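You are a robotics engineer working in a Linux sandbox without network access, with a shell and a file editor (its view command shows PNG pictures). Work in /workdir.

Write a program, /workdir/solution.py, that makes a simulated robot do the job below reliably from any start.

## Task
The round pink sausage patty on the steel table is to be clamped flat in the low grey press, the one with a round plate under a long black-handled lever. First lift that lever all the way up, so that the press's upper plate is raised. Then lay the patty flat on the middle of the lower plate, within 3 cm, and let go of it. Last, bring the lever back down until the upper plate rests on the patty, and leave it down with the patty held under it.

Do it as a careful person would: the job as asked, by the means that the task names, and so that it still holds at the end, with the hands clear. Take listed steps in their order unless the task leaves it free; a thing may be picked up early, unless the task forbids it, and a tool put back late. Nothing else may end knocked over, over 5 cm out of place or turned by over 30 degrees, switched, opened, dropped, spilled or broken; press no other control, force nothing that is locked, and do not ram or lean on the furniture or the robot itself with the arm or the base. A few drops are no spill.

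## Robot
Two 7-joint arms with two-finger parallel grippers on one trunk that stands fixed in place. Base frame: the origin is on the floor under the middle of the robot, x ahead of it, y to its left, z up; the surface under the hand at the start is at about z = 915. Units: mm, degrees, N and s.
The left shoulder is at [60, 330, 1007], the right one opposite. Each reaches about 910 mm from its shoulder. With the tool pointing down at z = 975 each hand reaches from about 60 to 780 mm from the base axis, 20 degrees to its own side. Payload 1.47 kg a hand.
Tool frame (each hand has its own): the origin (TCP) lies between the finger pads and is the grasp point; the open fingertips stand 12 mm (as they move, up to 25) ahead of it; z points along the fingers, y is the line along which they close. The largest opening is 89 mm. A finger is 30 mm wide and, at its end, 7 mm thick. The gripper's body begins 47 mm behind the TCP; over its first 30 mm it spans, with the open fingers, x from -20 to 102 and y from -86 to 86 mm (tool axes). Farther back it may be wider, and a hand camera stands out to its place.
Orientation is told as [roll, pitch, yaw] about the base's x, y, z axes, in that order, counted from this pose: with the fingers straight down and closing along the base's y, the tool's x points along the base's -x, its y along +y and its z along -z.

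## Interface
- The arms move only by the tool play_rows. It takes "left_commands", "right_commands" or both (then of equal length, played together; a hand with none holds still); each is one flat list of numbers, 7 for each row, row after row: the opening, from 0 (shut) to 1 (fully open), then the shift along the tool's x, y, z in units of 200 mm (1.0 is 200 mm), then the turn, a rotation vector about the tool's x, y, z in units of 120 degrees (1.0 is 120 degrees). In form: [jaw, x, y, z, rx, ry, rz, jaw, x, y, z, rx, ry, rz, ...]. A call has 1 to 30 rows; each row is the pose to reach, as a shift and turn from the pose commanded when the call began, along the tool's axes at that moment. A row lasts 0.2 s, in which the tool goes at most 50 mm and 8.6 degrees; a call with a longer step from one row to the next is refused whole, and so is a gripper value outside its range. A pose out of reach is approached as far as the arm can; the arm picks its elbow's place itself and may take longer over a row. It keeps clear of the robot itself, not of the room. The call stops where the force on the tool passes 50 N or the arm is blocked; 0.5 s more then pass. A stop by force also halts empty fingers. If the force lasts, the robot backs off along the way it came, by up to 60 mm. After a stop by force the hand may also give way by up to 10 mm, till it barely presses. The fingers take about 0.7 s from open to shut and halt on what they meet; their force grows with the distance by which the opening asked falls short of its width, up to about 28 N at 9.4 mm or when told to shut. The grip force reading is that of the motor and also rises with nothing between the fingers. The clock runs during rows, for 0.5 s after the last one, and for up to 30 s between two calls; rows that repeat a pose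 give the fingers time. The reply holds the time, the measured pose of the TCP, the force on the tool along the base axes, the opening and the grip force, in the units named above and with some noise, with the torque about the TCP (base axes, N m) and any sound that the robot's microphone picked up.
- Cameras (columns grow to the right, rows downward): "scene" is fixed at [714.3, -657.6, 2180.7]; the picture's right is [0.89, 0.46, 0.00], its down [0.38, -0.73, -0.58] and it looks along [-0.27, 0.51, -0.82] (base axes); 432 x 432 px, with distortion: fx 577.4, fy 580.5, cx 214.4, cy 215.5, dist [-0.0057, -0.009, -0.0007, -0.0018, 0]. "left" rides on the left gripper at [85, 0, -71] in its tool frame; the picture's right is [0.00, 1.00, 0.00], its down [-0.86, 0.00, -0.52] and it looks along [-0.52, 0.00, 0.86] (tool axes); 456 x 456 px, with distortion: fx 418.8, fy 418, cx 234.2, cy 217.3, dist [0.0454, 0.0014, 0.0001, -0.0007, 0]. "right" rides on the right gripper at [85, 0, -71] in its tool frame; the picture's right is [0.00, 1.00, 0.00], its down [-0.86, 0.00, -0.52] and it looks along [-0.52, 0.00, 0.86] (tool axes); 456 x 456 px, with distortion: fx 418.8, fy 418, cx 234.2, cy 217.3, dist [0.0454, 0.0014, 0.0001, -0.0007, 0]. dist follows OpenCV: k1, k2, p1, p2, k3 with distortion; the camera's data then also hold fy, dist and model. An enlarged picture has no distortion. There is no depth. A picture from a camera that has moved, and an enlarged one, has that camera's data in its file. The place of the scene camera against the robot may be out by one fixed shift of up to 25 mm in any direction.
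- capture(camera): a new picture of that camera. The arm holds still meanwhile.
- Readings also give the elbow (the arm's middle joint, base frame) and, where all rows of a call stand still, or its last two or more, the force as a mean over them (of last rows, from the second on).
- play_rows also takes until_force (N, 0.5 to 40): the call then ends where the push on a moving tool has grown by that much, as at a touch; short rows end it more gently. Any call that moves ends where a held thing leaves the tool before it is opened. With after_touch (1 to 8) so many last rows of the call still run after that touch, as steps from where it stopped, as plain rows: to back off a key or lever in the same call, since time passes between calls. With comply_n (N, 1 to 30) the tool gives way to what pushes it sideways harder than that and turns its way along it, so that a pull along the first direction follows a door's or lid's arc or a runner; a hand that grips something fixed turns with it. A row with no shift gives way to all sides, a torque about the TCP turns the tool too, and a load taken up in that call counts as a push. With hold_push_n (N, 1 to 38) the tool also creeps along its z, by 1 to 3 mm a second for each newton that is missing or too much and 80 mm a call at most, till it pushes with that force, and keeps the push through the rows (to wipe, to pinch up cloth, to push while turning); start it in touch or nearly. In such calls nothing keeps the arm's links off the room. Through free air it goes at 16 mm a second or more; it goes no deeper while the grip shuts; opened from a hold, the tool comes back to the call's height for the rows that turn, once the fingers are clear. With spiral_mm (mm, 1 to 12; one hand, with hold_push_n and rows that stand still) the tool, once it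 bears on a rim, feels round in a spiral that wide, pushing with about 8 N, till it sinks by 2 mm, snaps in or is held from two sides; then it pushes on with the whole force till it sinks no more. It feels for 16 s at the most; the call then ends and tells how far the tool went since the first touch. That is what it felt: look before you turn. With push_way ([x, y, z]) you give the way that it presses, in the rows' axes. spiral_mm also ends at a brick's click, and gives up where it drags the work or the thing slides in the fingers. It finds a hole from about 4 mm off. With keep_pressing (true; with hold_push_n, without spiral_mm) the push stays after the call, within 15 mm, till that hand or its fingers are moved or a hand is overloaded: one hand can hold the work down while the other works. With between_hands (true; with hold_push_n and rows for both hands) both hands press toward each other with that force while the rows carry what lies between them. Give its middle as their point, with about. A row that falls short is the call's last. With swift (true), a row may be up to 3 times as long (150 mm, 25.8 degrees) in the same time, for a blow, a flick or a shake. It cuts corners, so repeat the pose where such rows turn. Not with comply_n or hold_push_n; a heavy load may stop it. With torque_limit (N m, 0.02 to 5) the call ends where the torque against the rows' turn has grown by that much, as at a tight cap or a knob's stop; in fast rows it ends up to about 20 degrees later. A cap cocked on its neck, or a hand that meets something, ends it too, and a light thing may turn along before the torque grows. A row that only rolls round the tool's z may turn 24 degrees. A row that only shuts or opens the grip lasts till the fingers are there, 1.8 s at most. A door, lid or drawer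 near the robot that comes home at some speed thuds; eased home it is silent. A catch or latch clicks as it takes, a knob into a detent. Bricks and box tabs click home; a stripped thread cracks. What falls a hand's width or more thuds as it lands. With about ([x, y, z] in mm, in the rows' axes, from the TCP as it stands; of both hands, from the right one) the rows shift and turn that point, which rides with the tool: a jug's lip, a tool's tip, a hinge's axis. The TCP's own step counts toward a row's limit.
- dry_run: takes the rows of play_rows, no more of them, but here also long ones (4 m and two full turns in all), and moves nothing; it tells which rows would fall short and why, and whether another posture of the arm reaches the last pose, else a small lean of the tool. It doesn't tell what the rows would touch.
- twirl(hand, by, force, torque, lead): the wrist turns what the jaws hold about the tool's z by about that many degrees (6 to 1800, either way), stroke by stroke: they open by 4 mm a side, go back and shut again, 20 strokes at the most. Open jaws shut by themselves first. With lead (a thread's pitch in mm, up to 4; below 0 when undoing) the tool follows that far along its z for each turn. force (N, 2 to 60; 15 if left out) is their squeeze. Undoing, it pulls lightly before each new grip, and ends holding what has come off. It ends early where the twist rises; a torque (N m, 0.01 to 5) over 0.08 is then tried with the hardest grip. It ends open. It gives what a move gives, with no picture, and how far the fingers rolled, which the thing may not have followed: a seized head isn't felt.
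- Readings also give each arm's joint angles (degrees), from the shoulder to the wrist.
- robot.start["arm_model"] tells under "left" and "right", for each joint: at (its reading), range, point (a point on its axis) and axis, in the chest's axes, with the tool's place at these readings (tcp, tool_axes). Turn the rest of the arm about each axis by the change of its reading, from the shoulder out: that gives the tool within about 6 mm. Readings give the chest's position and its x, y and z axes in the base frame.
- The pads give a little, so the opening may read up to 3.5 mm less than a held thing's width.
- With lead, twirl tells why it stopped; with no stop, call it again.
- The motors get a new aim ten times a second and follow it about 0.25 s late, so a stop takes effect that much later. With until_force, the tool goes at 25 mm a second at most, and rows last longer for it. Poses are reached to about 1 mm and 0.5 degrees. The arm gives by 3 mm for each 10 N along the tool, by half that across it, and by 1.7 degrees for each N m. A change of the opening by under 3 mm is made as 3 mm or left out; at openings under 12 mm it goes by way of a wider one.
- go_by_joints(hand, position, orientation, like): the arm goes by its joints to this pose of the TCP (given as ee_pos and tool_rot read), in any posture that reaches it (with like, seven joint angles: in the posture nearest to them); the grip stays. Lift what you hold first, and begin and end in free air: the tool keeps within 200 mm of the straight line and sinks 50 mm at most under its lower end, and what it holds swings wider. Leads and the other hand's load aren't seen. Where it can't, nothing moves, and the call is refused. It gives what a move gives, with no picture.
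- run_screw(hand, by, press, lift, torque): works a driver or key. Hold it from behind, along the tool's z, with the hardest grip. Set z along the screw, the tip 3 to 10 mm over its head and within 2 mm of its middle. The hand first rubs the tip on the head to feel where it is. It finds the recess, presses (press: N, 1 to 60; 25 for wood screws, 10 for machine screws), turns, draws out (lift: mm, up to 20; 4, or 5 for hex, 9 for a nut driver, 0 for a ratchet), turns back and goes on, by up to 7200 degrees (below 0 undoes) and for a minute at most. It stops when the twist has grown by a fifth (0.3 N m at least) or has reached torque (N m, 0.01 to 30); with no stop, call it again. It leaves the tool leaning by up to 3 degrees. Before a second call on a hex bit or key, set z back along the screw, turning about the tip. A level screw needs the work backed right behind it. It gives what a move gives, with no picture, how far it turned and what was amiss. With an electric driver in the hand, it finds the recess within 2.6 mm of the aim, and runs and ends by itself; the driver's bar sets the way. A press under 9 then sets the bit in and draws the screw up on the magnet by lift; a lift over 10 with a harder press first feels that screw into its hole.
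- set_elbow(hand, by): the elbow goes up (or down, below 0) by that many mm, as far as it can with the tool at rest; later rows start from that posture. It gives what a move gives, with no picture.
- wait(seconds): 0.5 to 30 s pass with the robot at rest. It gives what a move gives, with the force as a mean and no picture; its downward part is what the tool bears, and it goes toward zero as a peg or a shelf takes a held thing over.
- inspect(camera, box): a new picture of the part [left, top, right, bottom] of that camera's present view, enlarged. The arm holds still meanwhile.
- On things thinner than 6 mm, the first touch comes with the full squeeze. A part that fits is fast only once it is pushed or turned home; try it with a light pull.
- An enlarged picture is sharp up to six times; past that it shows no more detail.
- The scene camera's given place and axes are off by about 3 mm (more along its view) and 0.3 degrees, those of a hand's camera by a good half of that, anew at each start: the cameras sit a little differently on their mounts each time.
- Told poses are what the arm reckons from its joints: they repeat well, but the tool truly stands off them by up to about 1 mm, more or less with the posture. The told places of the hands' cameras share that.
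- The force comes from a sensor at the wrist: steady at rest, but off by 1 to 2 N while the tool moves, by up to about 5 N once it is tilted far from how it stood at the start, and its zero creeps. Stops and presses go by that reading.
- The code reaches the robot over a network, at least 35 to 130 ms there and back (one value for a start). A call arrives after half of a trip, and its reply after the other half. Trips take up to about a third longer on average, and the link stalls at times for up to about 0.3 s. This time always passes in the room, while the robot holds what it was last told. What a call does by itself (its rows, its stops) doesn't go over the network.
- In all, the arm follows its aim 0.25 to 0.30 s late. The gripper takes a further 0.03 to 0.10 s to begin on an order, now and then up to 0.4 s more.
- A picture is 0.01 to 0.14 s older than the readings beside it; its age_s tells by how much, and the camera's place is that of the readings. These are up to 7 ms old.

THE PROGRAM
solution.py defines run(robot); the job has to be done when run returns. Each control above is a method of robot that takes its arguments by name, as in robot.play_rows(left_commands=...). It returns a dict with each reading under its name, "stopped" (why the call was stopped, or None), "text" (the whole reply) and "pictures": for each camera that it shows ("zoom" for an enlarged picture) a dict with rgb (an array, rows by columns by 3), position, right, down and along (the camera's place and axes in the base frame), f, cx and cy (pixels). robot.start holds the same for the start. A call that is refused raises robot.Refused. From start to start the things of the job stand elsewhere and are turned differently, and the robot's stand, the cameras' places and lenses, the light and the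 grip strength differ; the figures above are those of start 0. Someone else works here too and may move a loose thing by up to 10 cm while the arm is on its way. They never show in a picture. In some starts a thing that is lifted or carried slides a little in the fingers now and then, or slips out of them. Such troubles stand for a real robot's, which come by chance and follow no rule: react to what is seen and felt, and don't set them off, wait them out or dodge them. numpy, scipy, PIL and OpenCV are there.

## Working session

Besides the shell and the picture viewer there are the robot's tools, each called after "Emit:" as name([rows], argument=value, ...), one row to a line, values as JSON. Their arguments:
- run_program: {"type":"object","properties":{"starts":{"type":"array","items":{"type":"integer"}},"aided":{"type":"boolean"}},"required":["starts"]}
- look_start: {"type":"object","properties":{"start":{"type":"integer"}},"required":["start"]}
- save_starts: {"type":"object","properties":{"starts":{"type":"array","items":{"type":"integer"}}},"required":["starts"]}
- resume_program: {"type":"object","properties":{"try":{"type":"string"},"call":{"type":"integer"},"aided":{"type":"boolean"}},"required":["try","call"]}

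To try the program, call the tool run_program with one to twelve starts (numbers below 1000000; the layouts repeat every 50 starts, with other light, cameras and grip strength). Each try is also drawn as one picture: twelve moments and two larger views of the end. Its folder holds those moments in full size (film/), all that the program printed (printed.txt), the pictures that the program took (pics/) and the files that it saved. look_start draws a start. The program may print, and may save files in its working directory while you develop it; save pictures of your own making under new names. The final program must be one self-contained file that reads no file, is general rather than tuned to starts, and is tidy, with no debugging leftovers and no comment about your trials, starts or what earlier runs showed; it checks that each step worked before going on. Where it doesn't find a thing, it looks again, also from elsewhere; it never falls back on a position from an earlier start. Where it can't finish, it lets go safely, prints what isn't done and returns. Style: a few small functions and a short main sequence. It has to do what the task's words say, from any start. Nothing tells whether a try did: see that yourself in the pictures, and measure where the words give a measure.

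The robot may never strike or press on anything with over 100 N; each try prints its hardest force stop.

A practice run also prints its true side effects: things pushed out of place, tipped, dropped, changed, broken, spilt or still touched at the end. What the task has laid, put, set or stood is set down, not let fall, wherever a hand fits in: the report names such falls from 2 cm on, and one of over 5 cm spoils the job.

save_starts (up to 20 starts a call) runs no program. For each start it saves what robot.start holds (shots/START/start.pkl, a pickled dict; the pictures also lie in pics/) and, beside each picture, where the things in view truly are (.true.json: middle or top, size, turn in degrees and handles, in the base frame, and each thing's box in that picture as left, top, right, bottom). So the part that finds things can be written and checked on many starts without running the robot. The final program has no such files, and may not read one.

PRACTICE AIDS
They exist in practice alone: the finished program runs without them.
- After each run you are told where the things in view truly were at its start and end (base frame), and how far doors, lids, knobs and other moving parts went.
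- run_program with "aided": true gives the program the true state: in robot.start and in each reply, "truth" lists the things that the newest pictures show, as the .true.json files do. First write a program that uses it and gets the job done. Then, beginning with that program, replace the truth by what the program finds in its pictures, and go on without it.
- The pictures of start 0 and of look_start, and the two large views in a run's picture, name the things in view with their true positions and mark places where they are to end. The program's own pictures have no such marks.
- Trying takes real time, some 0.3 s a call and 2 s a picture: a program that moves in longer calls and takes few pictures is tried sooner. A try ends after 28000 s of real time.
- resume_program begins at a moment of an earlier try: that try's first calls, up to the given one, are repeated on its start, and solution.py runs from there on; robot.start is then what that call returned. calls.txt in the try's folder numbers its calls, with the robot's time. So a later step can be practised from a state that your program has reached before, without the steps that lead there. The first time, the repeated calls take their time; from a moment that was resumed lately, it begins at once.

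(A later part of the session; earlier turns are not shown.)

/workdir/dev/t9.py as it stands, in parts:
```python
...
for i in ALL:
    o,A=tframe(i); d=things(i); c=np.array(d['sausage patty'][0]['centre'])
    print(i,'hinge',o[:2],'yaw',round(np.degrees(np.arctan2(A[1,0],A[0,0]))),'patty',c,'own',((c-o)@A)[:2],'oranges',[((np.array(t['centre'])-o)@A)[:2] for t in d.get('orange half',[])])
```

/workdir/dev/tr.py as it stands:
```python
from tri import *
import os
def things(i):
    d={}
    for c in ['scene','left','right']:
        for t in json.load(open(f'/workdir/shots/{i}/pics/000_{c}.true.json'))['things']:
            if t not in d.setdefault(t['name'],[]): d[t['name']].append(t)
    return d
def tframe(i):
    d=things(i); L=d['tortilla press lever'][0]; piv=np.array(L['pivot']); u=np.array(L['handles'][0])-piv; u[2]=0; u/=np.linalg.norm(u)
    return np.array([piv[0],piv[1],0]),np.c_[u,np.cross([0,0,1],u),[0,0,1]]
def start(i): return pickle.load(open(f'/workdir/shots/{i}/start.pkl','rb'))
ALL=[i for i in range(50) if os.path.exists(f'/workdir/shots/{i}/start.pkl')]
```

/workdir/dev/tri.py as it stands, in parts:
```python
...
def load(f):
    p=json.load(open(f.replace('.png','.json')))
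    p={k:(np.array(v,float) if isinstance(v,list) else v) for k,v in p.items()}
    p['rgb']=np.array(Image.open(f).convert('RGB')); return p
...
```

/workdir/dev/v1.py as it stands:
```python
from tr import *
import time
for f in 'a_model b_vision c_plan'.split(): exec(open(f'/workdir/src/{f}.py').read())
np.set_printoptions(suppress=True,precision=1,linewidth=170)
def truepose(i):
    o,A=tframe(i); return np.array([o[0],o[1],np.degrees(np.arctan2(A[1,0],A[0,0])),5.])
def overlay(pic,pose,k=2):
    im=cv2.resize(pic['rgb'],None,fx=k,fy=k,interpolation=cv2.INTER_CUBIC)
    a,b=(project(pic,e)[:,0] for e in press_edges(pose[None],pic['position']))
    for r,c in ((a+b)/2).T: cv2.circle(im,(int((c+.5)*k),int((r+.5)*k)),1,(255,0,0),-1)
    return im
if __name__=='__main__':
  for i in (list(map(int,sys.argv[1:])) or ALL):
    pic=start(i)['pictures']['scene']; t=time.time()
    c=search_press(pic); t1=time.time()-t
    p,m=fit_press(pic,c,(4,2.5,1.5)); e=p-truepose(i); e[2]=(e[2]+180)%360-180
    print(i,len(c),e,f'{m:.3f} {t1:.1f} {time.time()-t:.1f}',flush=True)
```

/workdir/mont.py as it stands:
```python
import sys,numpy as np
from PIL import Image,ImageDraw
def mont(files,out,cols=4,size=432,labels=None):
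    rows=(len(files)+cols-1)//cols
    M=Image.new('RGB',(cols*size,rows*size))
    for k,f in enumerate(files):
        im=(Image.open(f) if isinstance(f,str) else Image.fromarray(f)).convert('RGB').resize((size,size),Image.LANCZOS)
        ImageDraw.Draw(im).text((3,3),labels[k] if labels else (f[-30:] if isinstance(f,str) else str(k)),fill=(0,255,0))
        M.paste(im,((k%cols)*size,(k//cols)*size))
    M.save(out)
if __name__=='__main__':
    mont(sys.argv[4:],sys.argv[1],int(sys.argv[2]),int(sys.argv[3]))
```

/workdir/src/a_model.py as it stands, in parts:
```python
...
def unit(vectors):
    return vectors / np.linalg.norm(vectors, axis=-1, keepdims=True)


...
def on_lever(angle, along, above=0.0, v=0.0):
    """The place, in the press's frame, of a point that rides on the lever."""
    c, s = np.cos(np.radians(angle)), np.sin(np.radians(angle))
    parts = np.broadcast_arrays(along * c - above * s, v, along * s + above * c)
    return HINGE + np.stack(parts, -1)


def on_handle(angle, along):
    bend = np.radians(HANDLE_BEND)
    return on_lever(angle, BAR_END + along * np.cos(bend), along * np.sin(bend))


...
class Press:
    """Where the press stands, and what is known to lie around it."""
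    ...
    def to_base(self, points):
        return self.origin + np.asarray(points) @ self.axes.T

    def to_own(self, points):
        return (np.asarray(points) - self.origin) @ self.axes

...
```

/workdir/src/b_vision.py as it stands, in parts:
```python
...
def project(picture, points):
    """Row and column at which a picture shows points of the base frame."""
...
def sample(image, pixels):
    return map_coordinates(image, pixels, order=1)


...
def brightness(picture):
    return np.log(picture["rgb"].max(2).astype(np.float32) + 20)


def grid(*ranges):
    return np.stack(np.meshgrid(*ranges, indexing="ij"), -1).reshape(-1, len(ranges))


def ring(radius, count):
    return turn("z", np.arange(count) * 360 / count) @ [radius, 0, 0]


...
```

View /workdir/pics/ov1.png

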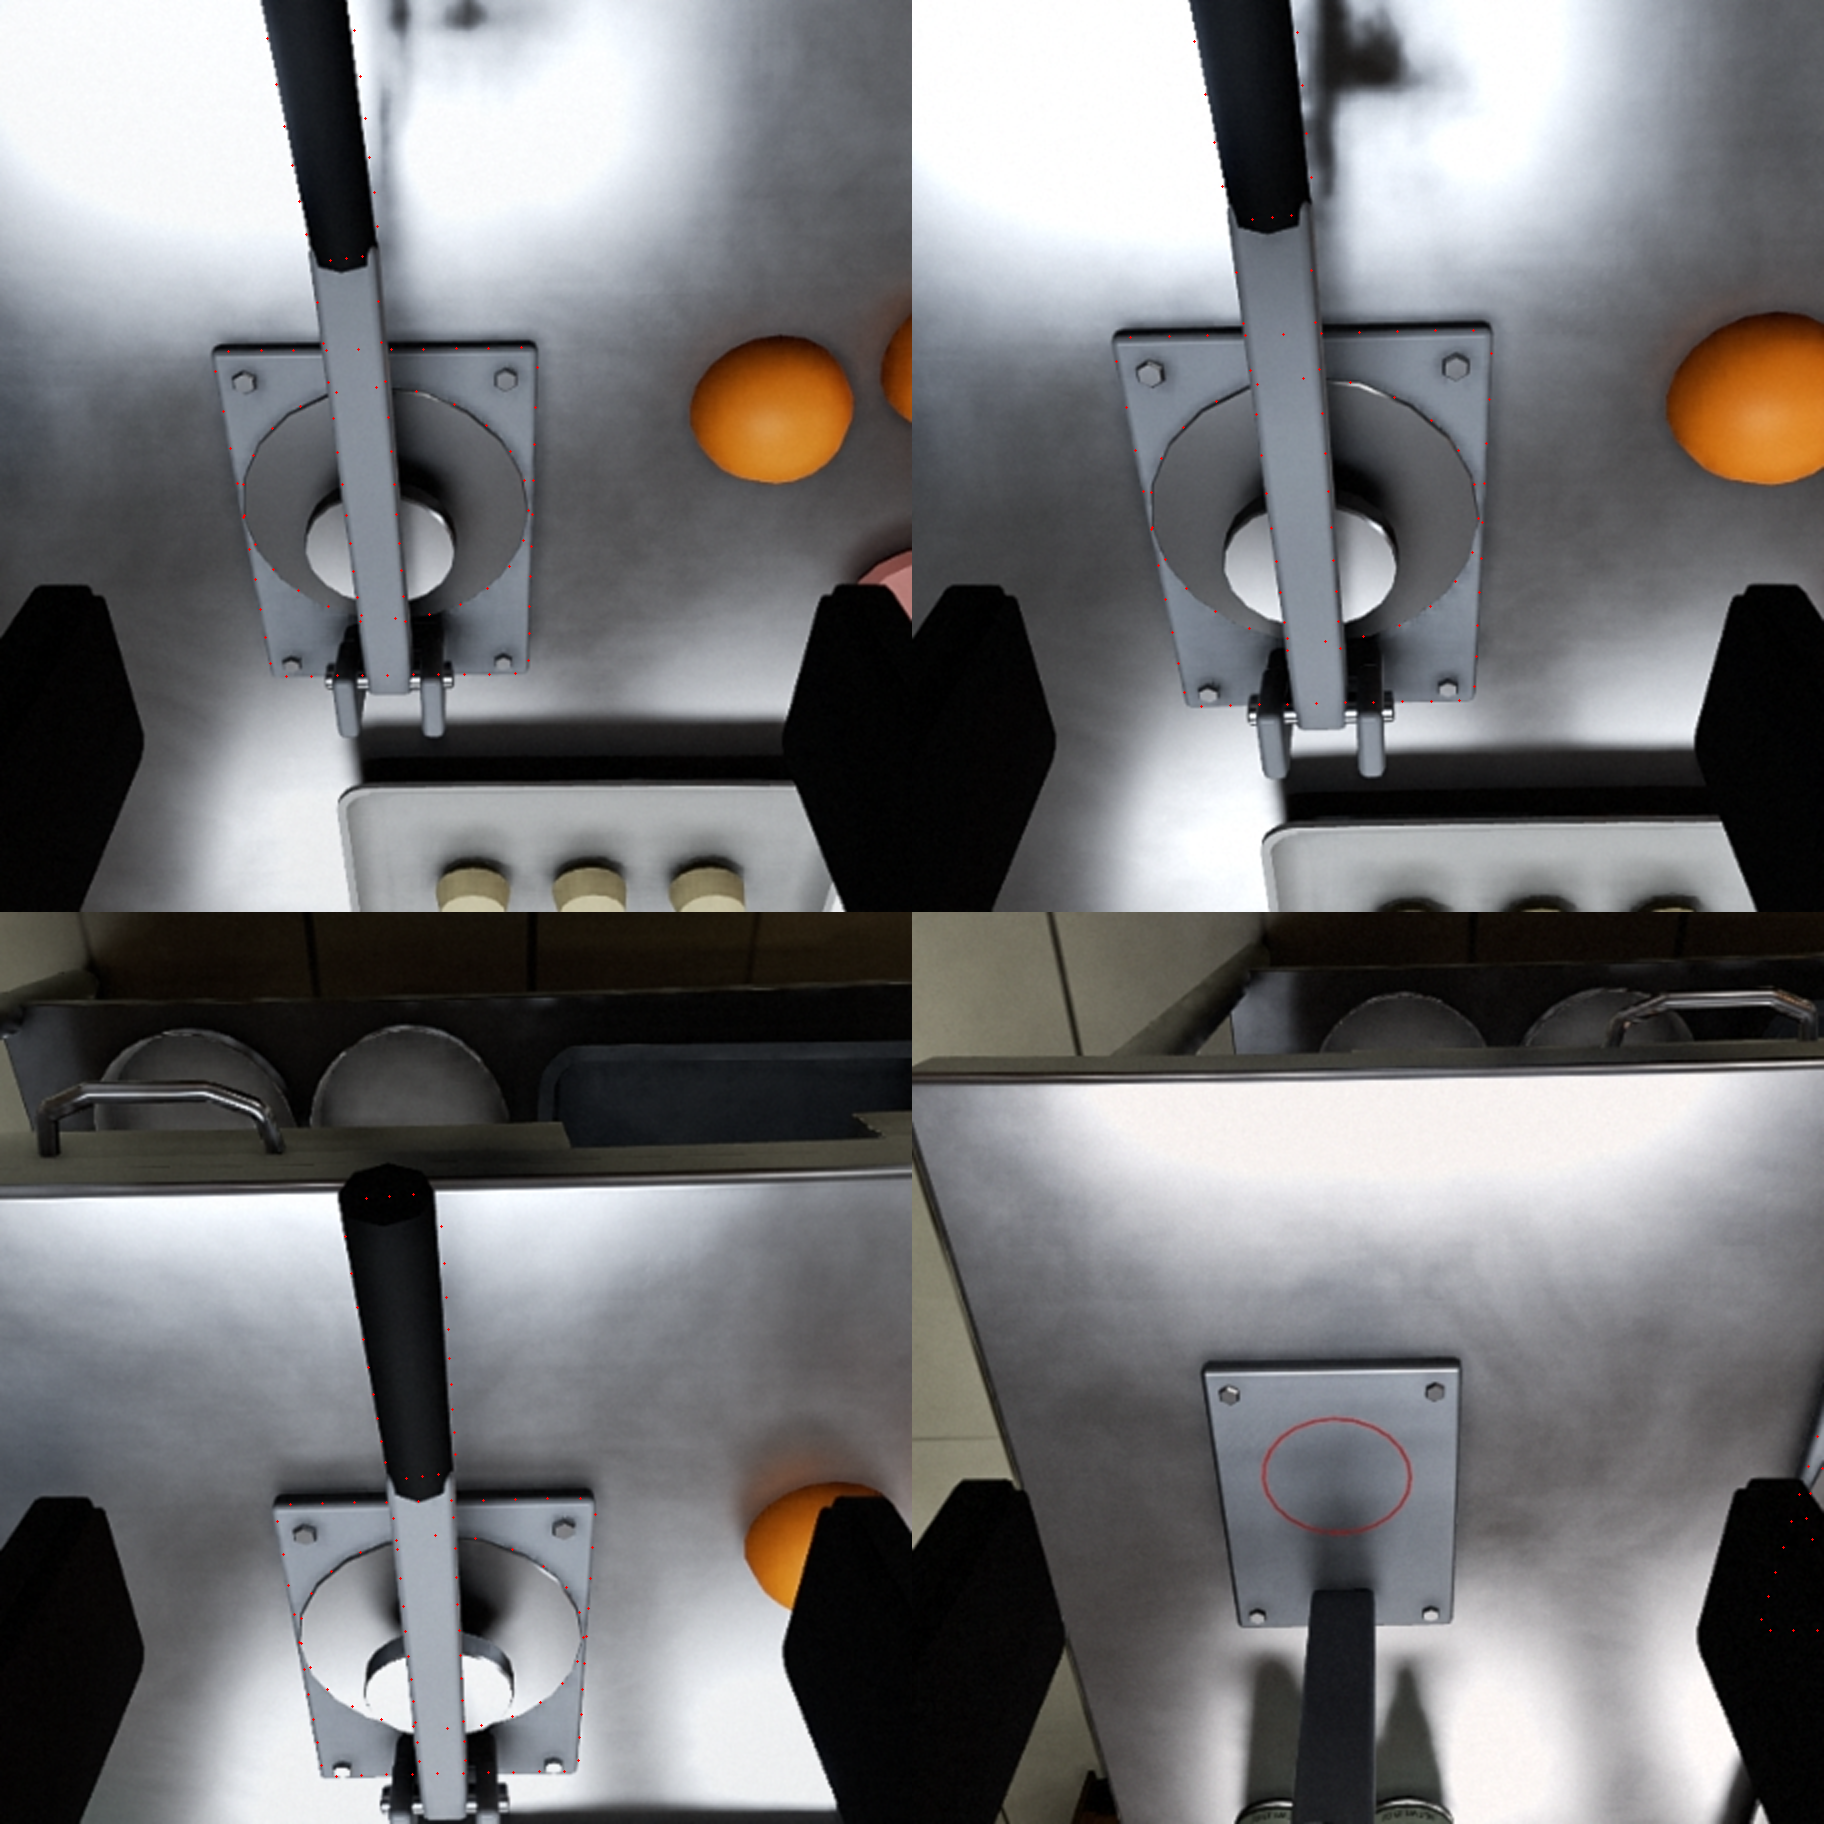

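```bash
cd /workdir/dev; cat > v4.py <<'E'
from v1 import *
tp=truepose(2)
pics=[load(f'/workdir/runs/004_start2/pics/{f}.png') for f in '004_left 006_left 009_left 011_left 013_left 016_left 025_right'.split()]
P=Press(*tp[:3])
def prof(pic,pts,dirs,offs):
    img=brightness(pic); L=sample(img,project(pic,pts[:,None]+dirs[:,None]*offs[:,None])); ok=(L>0).all(1)
    if ok.sum()<2: return []
    g=np.abs(np.gradient(L[ok],axis=1)).mean(0); 
    k=[j for j in range(1,len(g)-1) if g[j]>=g[j-1] and g[j]>g[j+1] and g[j]>0.25*g.max()]
    return [(float(offs[j].round(1)),round(float(g[j]),2)) for j in k]
offs=np.arange(-22,22.1,.25)
for pic in pics:
    c=pic['position']; print('cam',P.to_own(c))
    for name,own in [('bar',on_lever(5,np.linspace(170,225,12),0)),('h0',on_handle(5,np.linspace(10,50,10))),('h1',on_handle(5,np.linspace(80,120,10)))]:
        ax=P.to_base(own); d=unit(np.cross(ax[-1]-ax[0],ax-c)); print('  ',name,prof(pic,ax,d,offs))
E
OMP_NUM_THREADS=1 python3 v4.py; cd ..; python3 mont.py pics/m2.png 2 800 runs/004_start2/pics/011_left.png runs/004_start2/pics/013_left.png runs/004_start2/pics/016_left.png runs/004_start2/pics/025_right.png
```

```text
cam [ 332.5  -46.1 1274.7]
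   bar [(-12.0, 0.09), (-9.8, 0.08), (11.8, 0.04), (13.2, 0.1)]
   h0 [(-11.0, 0.43), (11.8, 0.34)]
   h1 [(-10.8, 0.69), (12.0, 0.27)]
cam [ 304.9  -32.5 1226.8]
   bar [(-12.2, 0.08), (-10.2, 0.08), (11.5, 0.04), (12.8, 0.14)]
   h0 [(-11.2, 0.44), (11.8, 0.36)]
   h1 []
cam [ 431.4  -20.7 1219.8]
   bar [(-11.8, 0.14), (-10.0, 0.05), (13.5, 0.09)]
   h0 [(-11.0, 0.31), (12.2, 0.32)]
   h1 [(-11.0, 0.46), (12.2, 0.53)]
cam [ 263.9 -192.2 1221.5]
   bar [(-12.2, 0.22), (-5.5, 0.08)]
   h0 [(-11.5, 0.38), (11.8, 0.28)]
   h1 [(-11.2, 0.41), (12.2, 0.34), (17.8, 0.15)]
cam [ 240.6 -250.9 1115.9]
   bar [(-11.2, 0.12), (-10.0, 0.06), (-0.8, 0.09), (1.5, 0.06), (11.2, 0.19)]
   h0 [(-11.5, 0.32), (11.2, 0.16)]
   h1 [(-16.8, 0.07), (-15.5, 0.09), (-14.8, 0.07), (-14.0, 0.08), (-11.0, 0.26), (11.8, 0.18), (12.8, 0.09), (14.2, 0.08), (15.5, 0.07)]
cam [ 119.9 -255.7 1079.3]
   bar [(-11.0, 0.16), (-9.5, 0.06), (0.2, 0.09), (2.0, 0.06), (10.5, 0.14)]
   h0 [(-12.0, 0.43)]
   h1 []
cam [ 435.7  251.1 1250.7]
   bar [(2.2, 0.03), (3.2, 0.03), (6.8, 0.07), (14.0, 0.09)]
   h0 [(-10.5, 0.17), (12.8, 0.31)]
   h1 []
```

View /workdir/pics/m2.png

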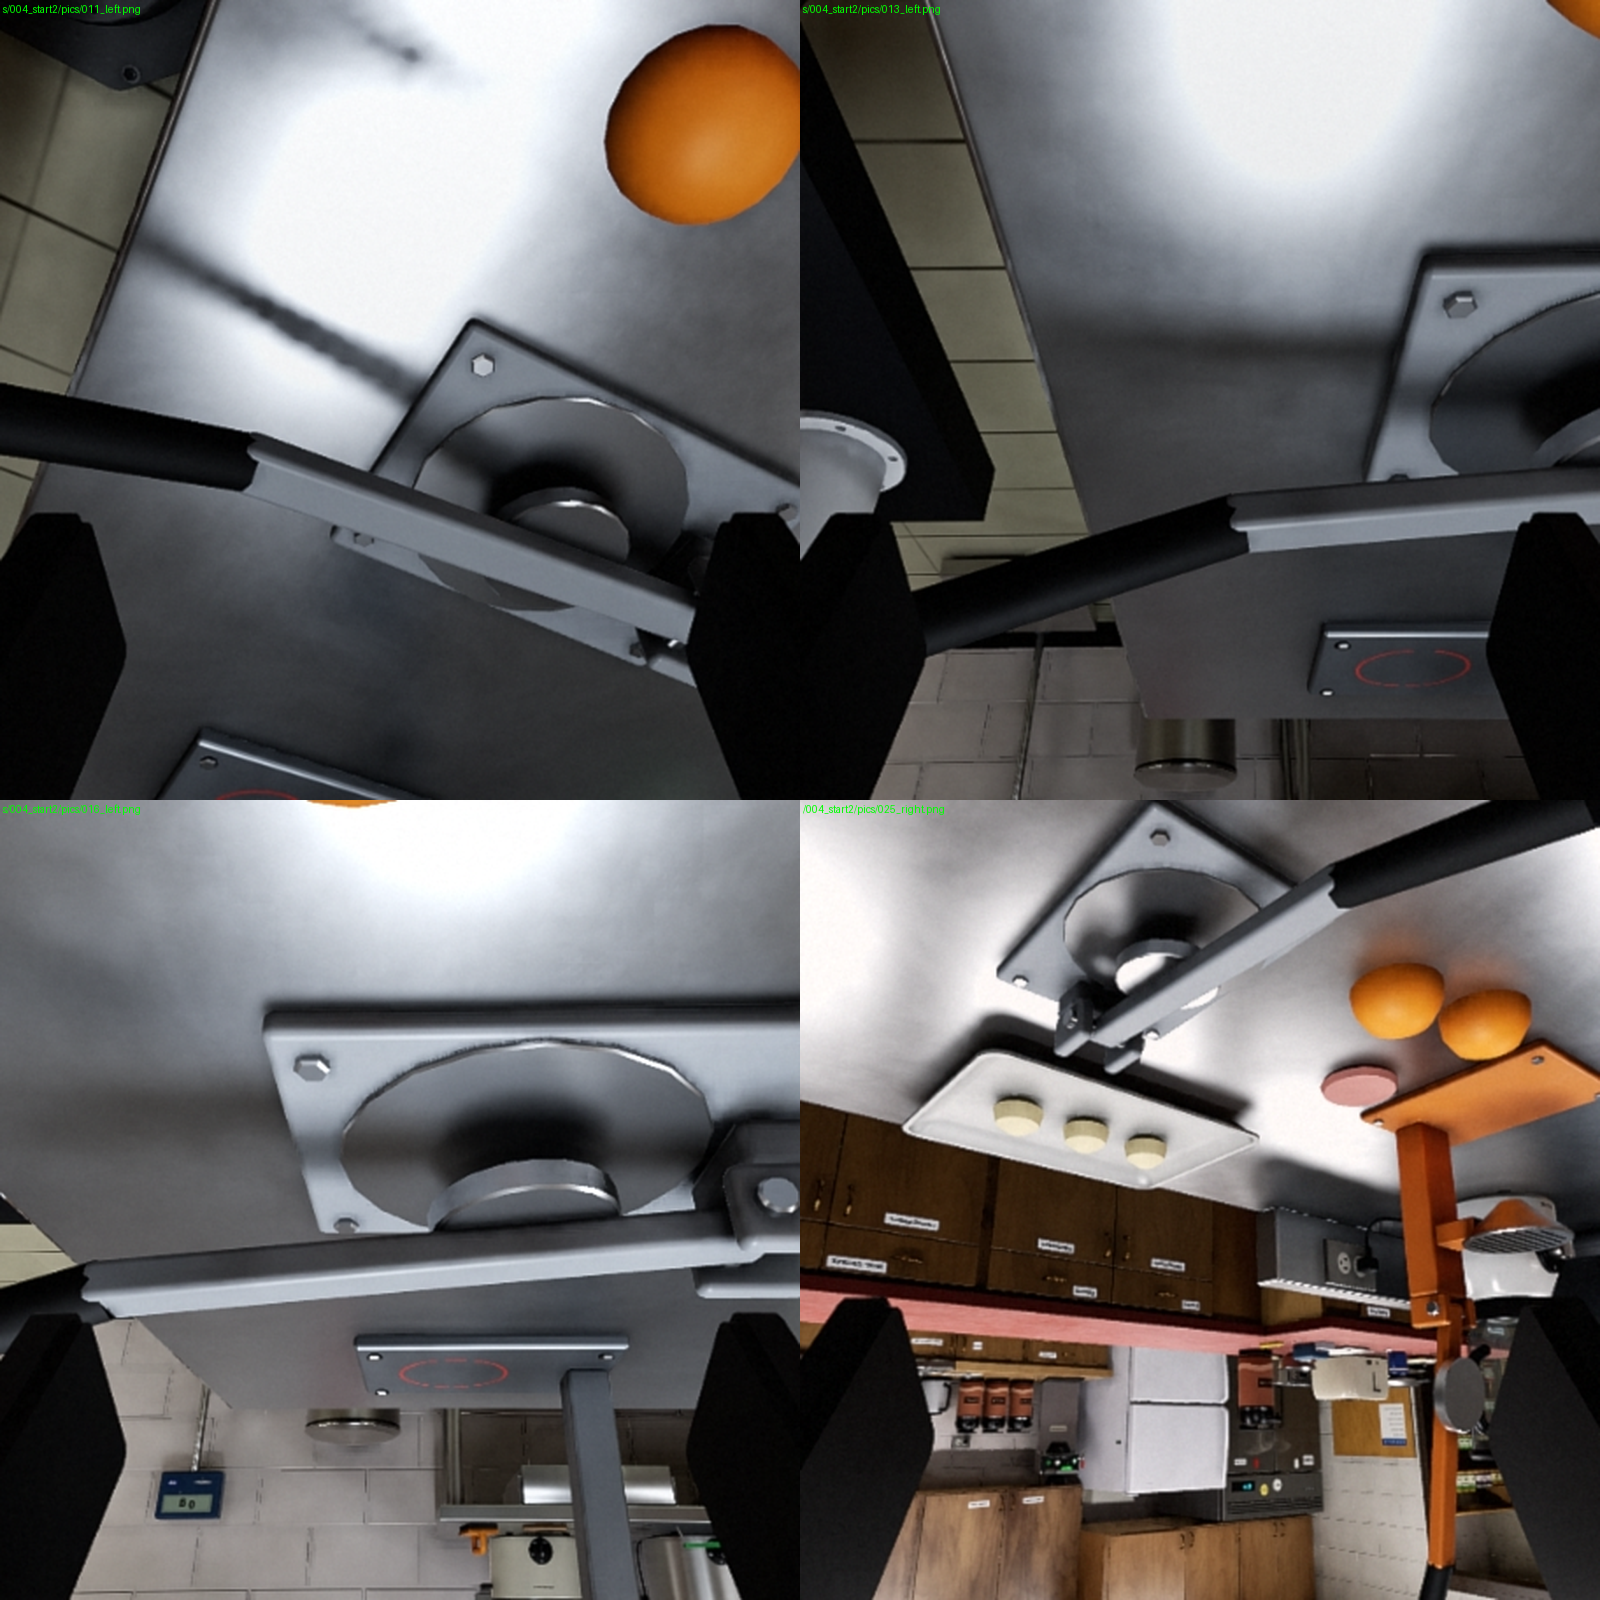

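```bash
cd /workdir/dev; cat > v5.py <<'E'
from v1 import *
fits={**pickle.load(open('scenefit0.pkl','rb')),**pickle.load(open('scenefit1.pkl','rb'))}
tiles=[]
for i in ALL:
    s=start(i); d=things(i); c=np.array(d['sausage patty'][0]['centre'])+[0,0,7]
    line=f'{i}'
    for cam in ('scene','left','right'):
        pic=s['pictures'][cam]; cc=c.copy()
        if cam=='scene' and i!=14: cc[:2]+=(fits[i]-truepose(i))[:2]
        px=project(pic,cc+ring(12,12))
        if px.min()<0 or px.max()>431 or (cc-pic['position'])@pic['along']<0: continue
        rgb=np.array([sample(pic['rgb'][...,k].astype(float),px) for k in range(3)]).T; m=np.median(rgb,0)
        hsv=cv2.cvtColor((m/255).astype(np.float32)[None,None],cv2.COLOR_RGB2HSV)[0,0]
        line+=f' | {cam} {m.round()} h{(hsv[0]+180)%360-180:.0f} s{hsv[1]:.2f}'
        if cam=='scene':
            g=grid(np.arange(-100,100,1.),np.arange(-100,100,1.),[0])+cc; px=project(pic,g).astype(np.float32).reshape(2,200,200)
            t=cv2.remap(pic['rgb'],px[1],px[0],cv2.INTER_LINEAR); cv2.putText(t,str(i),(2,14),0,.5,(0,255,0),1); tiles.append(t)
    print(line)
Image.fromarray(np.vstack([np.hstack(tiles[k*7:k*7+7]) for k in range(7)])).save('/workdir/pics/patties.png')
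E
OMP_NUM_THREADS=1 python3 v5.py
```

```text
0 | scene [211. 143. 126.] h12 s0.40 | left [197. 139. 124.] h13 s0.37
1 | scene [254. 189. 178.] h9 s0.30 | left [173. 124. 118.] h6 s0.32
2 | scene [225. 178. 169.] h10 s0.25 | left [204. 149. 144.] h5 s0.29
3 | scene [235. 183. 176.] h7 s0.25
4 | scene [233. 177. 161.] h13 s0.31 | left [219. 157. 143.] h11 s0.35
5 | scene [244. 200. 197.] h4 s0.19 | right [241. 175. 167.] h6 s0.31
6 | scene [242. 189. 184.] h5 s0.24
7 | scene [179. 125. 132.] h-8 s0.31 | right [187. 125. 128.] h-3 s0.33
8 | scene [249. 209. 210.] h-1 s0.16 | left [193. 145. 148.] h-4 s0.25
9 | scene [236. 169. 164.] h4 s0.30 | left [10.  8.  8.] h-10 s0.25 | right [7. 5. 6.] h-28 s0.25
10 | scene [217. 155. 147.] h7 s0.32 | left [255. 180. 169.] h8 s0.34
11 | scene [190. 134. 140.] h-6 s0.29 | left [210. 150. 155.] h-5 s0.29
12 | scene [235. 177. 160.] h14 s0.32 | left [233. 170. 149.] h15 s0.36
13 | scene [201. 147. 145.] h3 s0.28 | right [238. 164. 153.] h7 s0.36
14 | scene [225. 178. 188.] h-12 s0.21 | left [219. 169. 175.] h-8 s0.23
15 | scene [229. 176. 172.] h4 s0.25
16 | scene [240. 177. 175.] h2 s0.27 | left [190. 137. 137.] h-0 s0.28
17 | scene [225. 189. 179.] h13 s0.20 | left [3. 3. 2.] h44 s0.42 | right [220. 162. 148.] h11 s0.33
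18 | scene [239. 176. 162.] h11 s0.32 | left [202. 138. 133.] h4 s0.34 | right [212. 144. 134.] h7 s0.37
19 | scene [253. 206. 196.] h11 s0.23 | left [254. 193. 177.] h12 s0.30
20 | scene [237. 180. 185.] h-5 s0.24 | left [191. 127. 126.] h1 s0.34 | right [207. 139. 145.] h-6 s0.33
21 | scene [238. 177. 163.] h11 s0.31 | right [222. 160. 149.] h9 s0.33
22 | scene [225. 153. 142.] h8 s0.37 | right [30. 28. 30.] h-53 s0.09
23 | scene [223. 174. 166.] h9 s0.26 | right [185. 119. 110.] h7 s0.40
24 | scene [234. 167. 152.] h11 s0.35 | left [9. 5. 4.] h9 s0.51 | right [4. 3. 2.] h17 s0.47
25 | scene [233. 187. 183.] h4 s0.22 | left [236. 187. 182.] h6 s0.23
26 | scene [248. 195. 185.] h9 s0.26 | left [179. 109.  99.] h8 s0.45
27 | scene [246. 205. 203.] h3 s0.18 | left [225. 175. 174.] h1 s0.23 | right [226. 175. 175.] h-1 s0.23
28 | scene [220. 165. 160.] h5 s0.27 | left [188. 127. 121.] h5 s0.36
29 | scene [203. 150. 156.] h-7 s0.26 | right [165. 118. 123.] h-7 s0.29
30 | scene [217. 166. 154.] h12 s0.29 | right [179. 114. 102.] h10 s0.43
31 | scene [250. 221. 223.] h-5 s0.12 | right [202. 142. 139.] h3 s0.31
33 | scene [212. 151. 144.] h6 s0.32 | left [207. 150. 143.] h6 s0.31
34 | scene [240. 181. 171.] h8 s0.29 | left [221. 150. 137.] h9 s0.38
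35 | scene [226. 177. 172.] h5 s0.24 | left [198. 134. 129.] h4 s0.35
36 | scene [248. 183. 176.] h6 s0.29 | right [207. 150. 148.] h2 s0.28
37 | scene [255. 213. 195.] h18 s0.24
38 | scene [209. 156. 151.] h5 s0.28 | left [6. 5. 5.] h-10 s0.21 | right [5. 5. 5.] h9 s0.02
39 | scene [245. 202. 185.] h18 s0.25 | left [211. 154. 144.] h9 s0.32
40 | scene [239. 168. 166.] h2 s0.31 | left [178. 130. 135.] h-6 s0.27
41 | scene [221. 158. 148.] h8 s0.33 | left [104. 103. 109.] h-112 s0.06
42 | scene [255. 206. 194.] h11 s0.24 | left [4. 3. 2.] h24 s0.38 | right [219. 158. 149.] h8 s0.32
43 | scene [211. 156. 146.] h9 s0.31 | right [231. 171. 160.] h10 s0.31
44 | scene [237. 180. 165.] h13 s0.30 | left [205. 155. 147.] h7 s0.28
45 | scene [240. 193. 186.] h8 s0.23 | left [254. 188. 181.] h6 s0.29
46 | scene [187. 140. 137.] h4 s0.27 | left [205. 134. 124.] h7 s0.39
47 | scene [240. 184. 176.] h8 s0.27 | left [218. 150. 138.] h9 s0.37
48 | scene [201. 142. 146.] h-4 s0.29 | left [184. 118. 113.] h4 s0.38
49 | scene [255. 208. 192.] h15 s0.24 | right [201. 141. 128.] h10 s0.36
```

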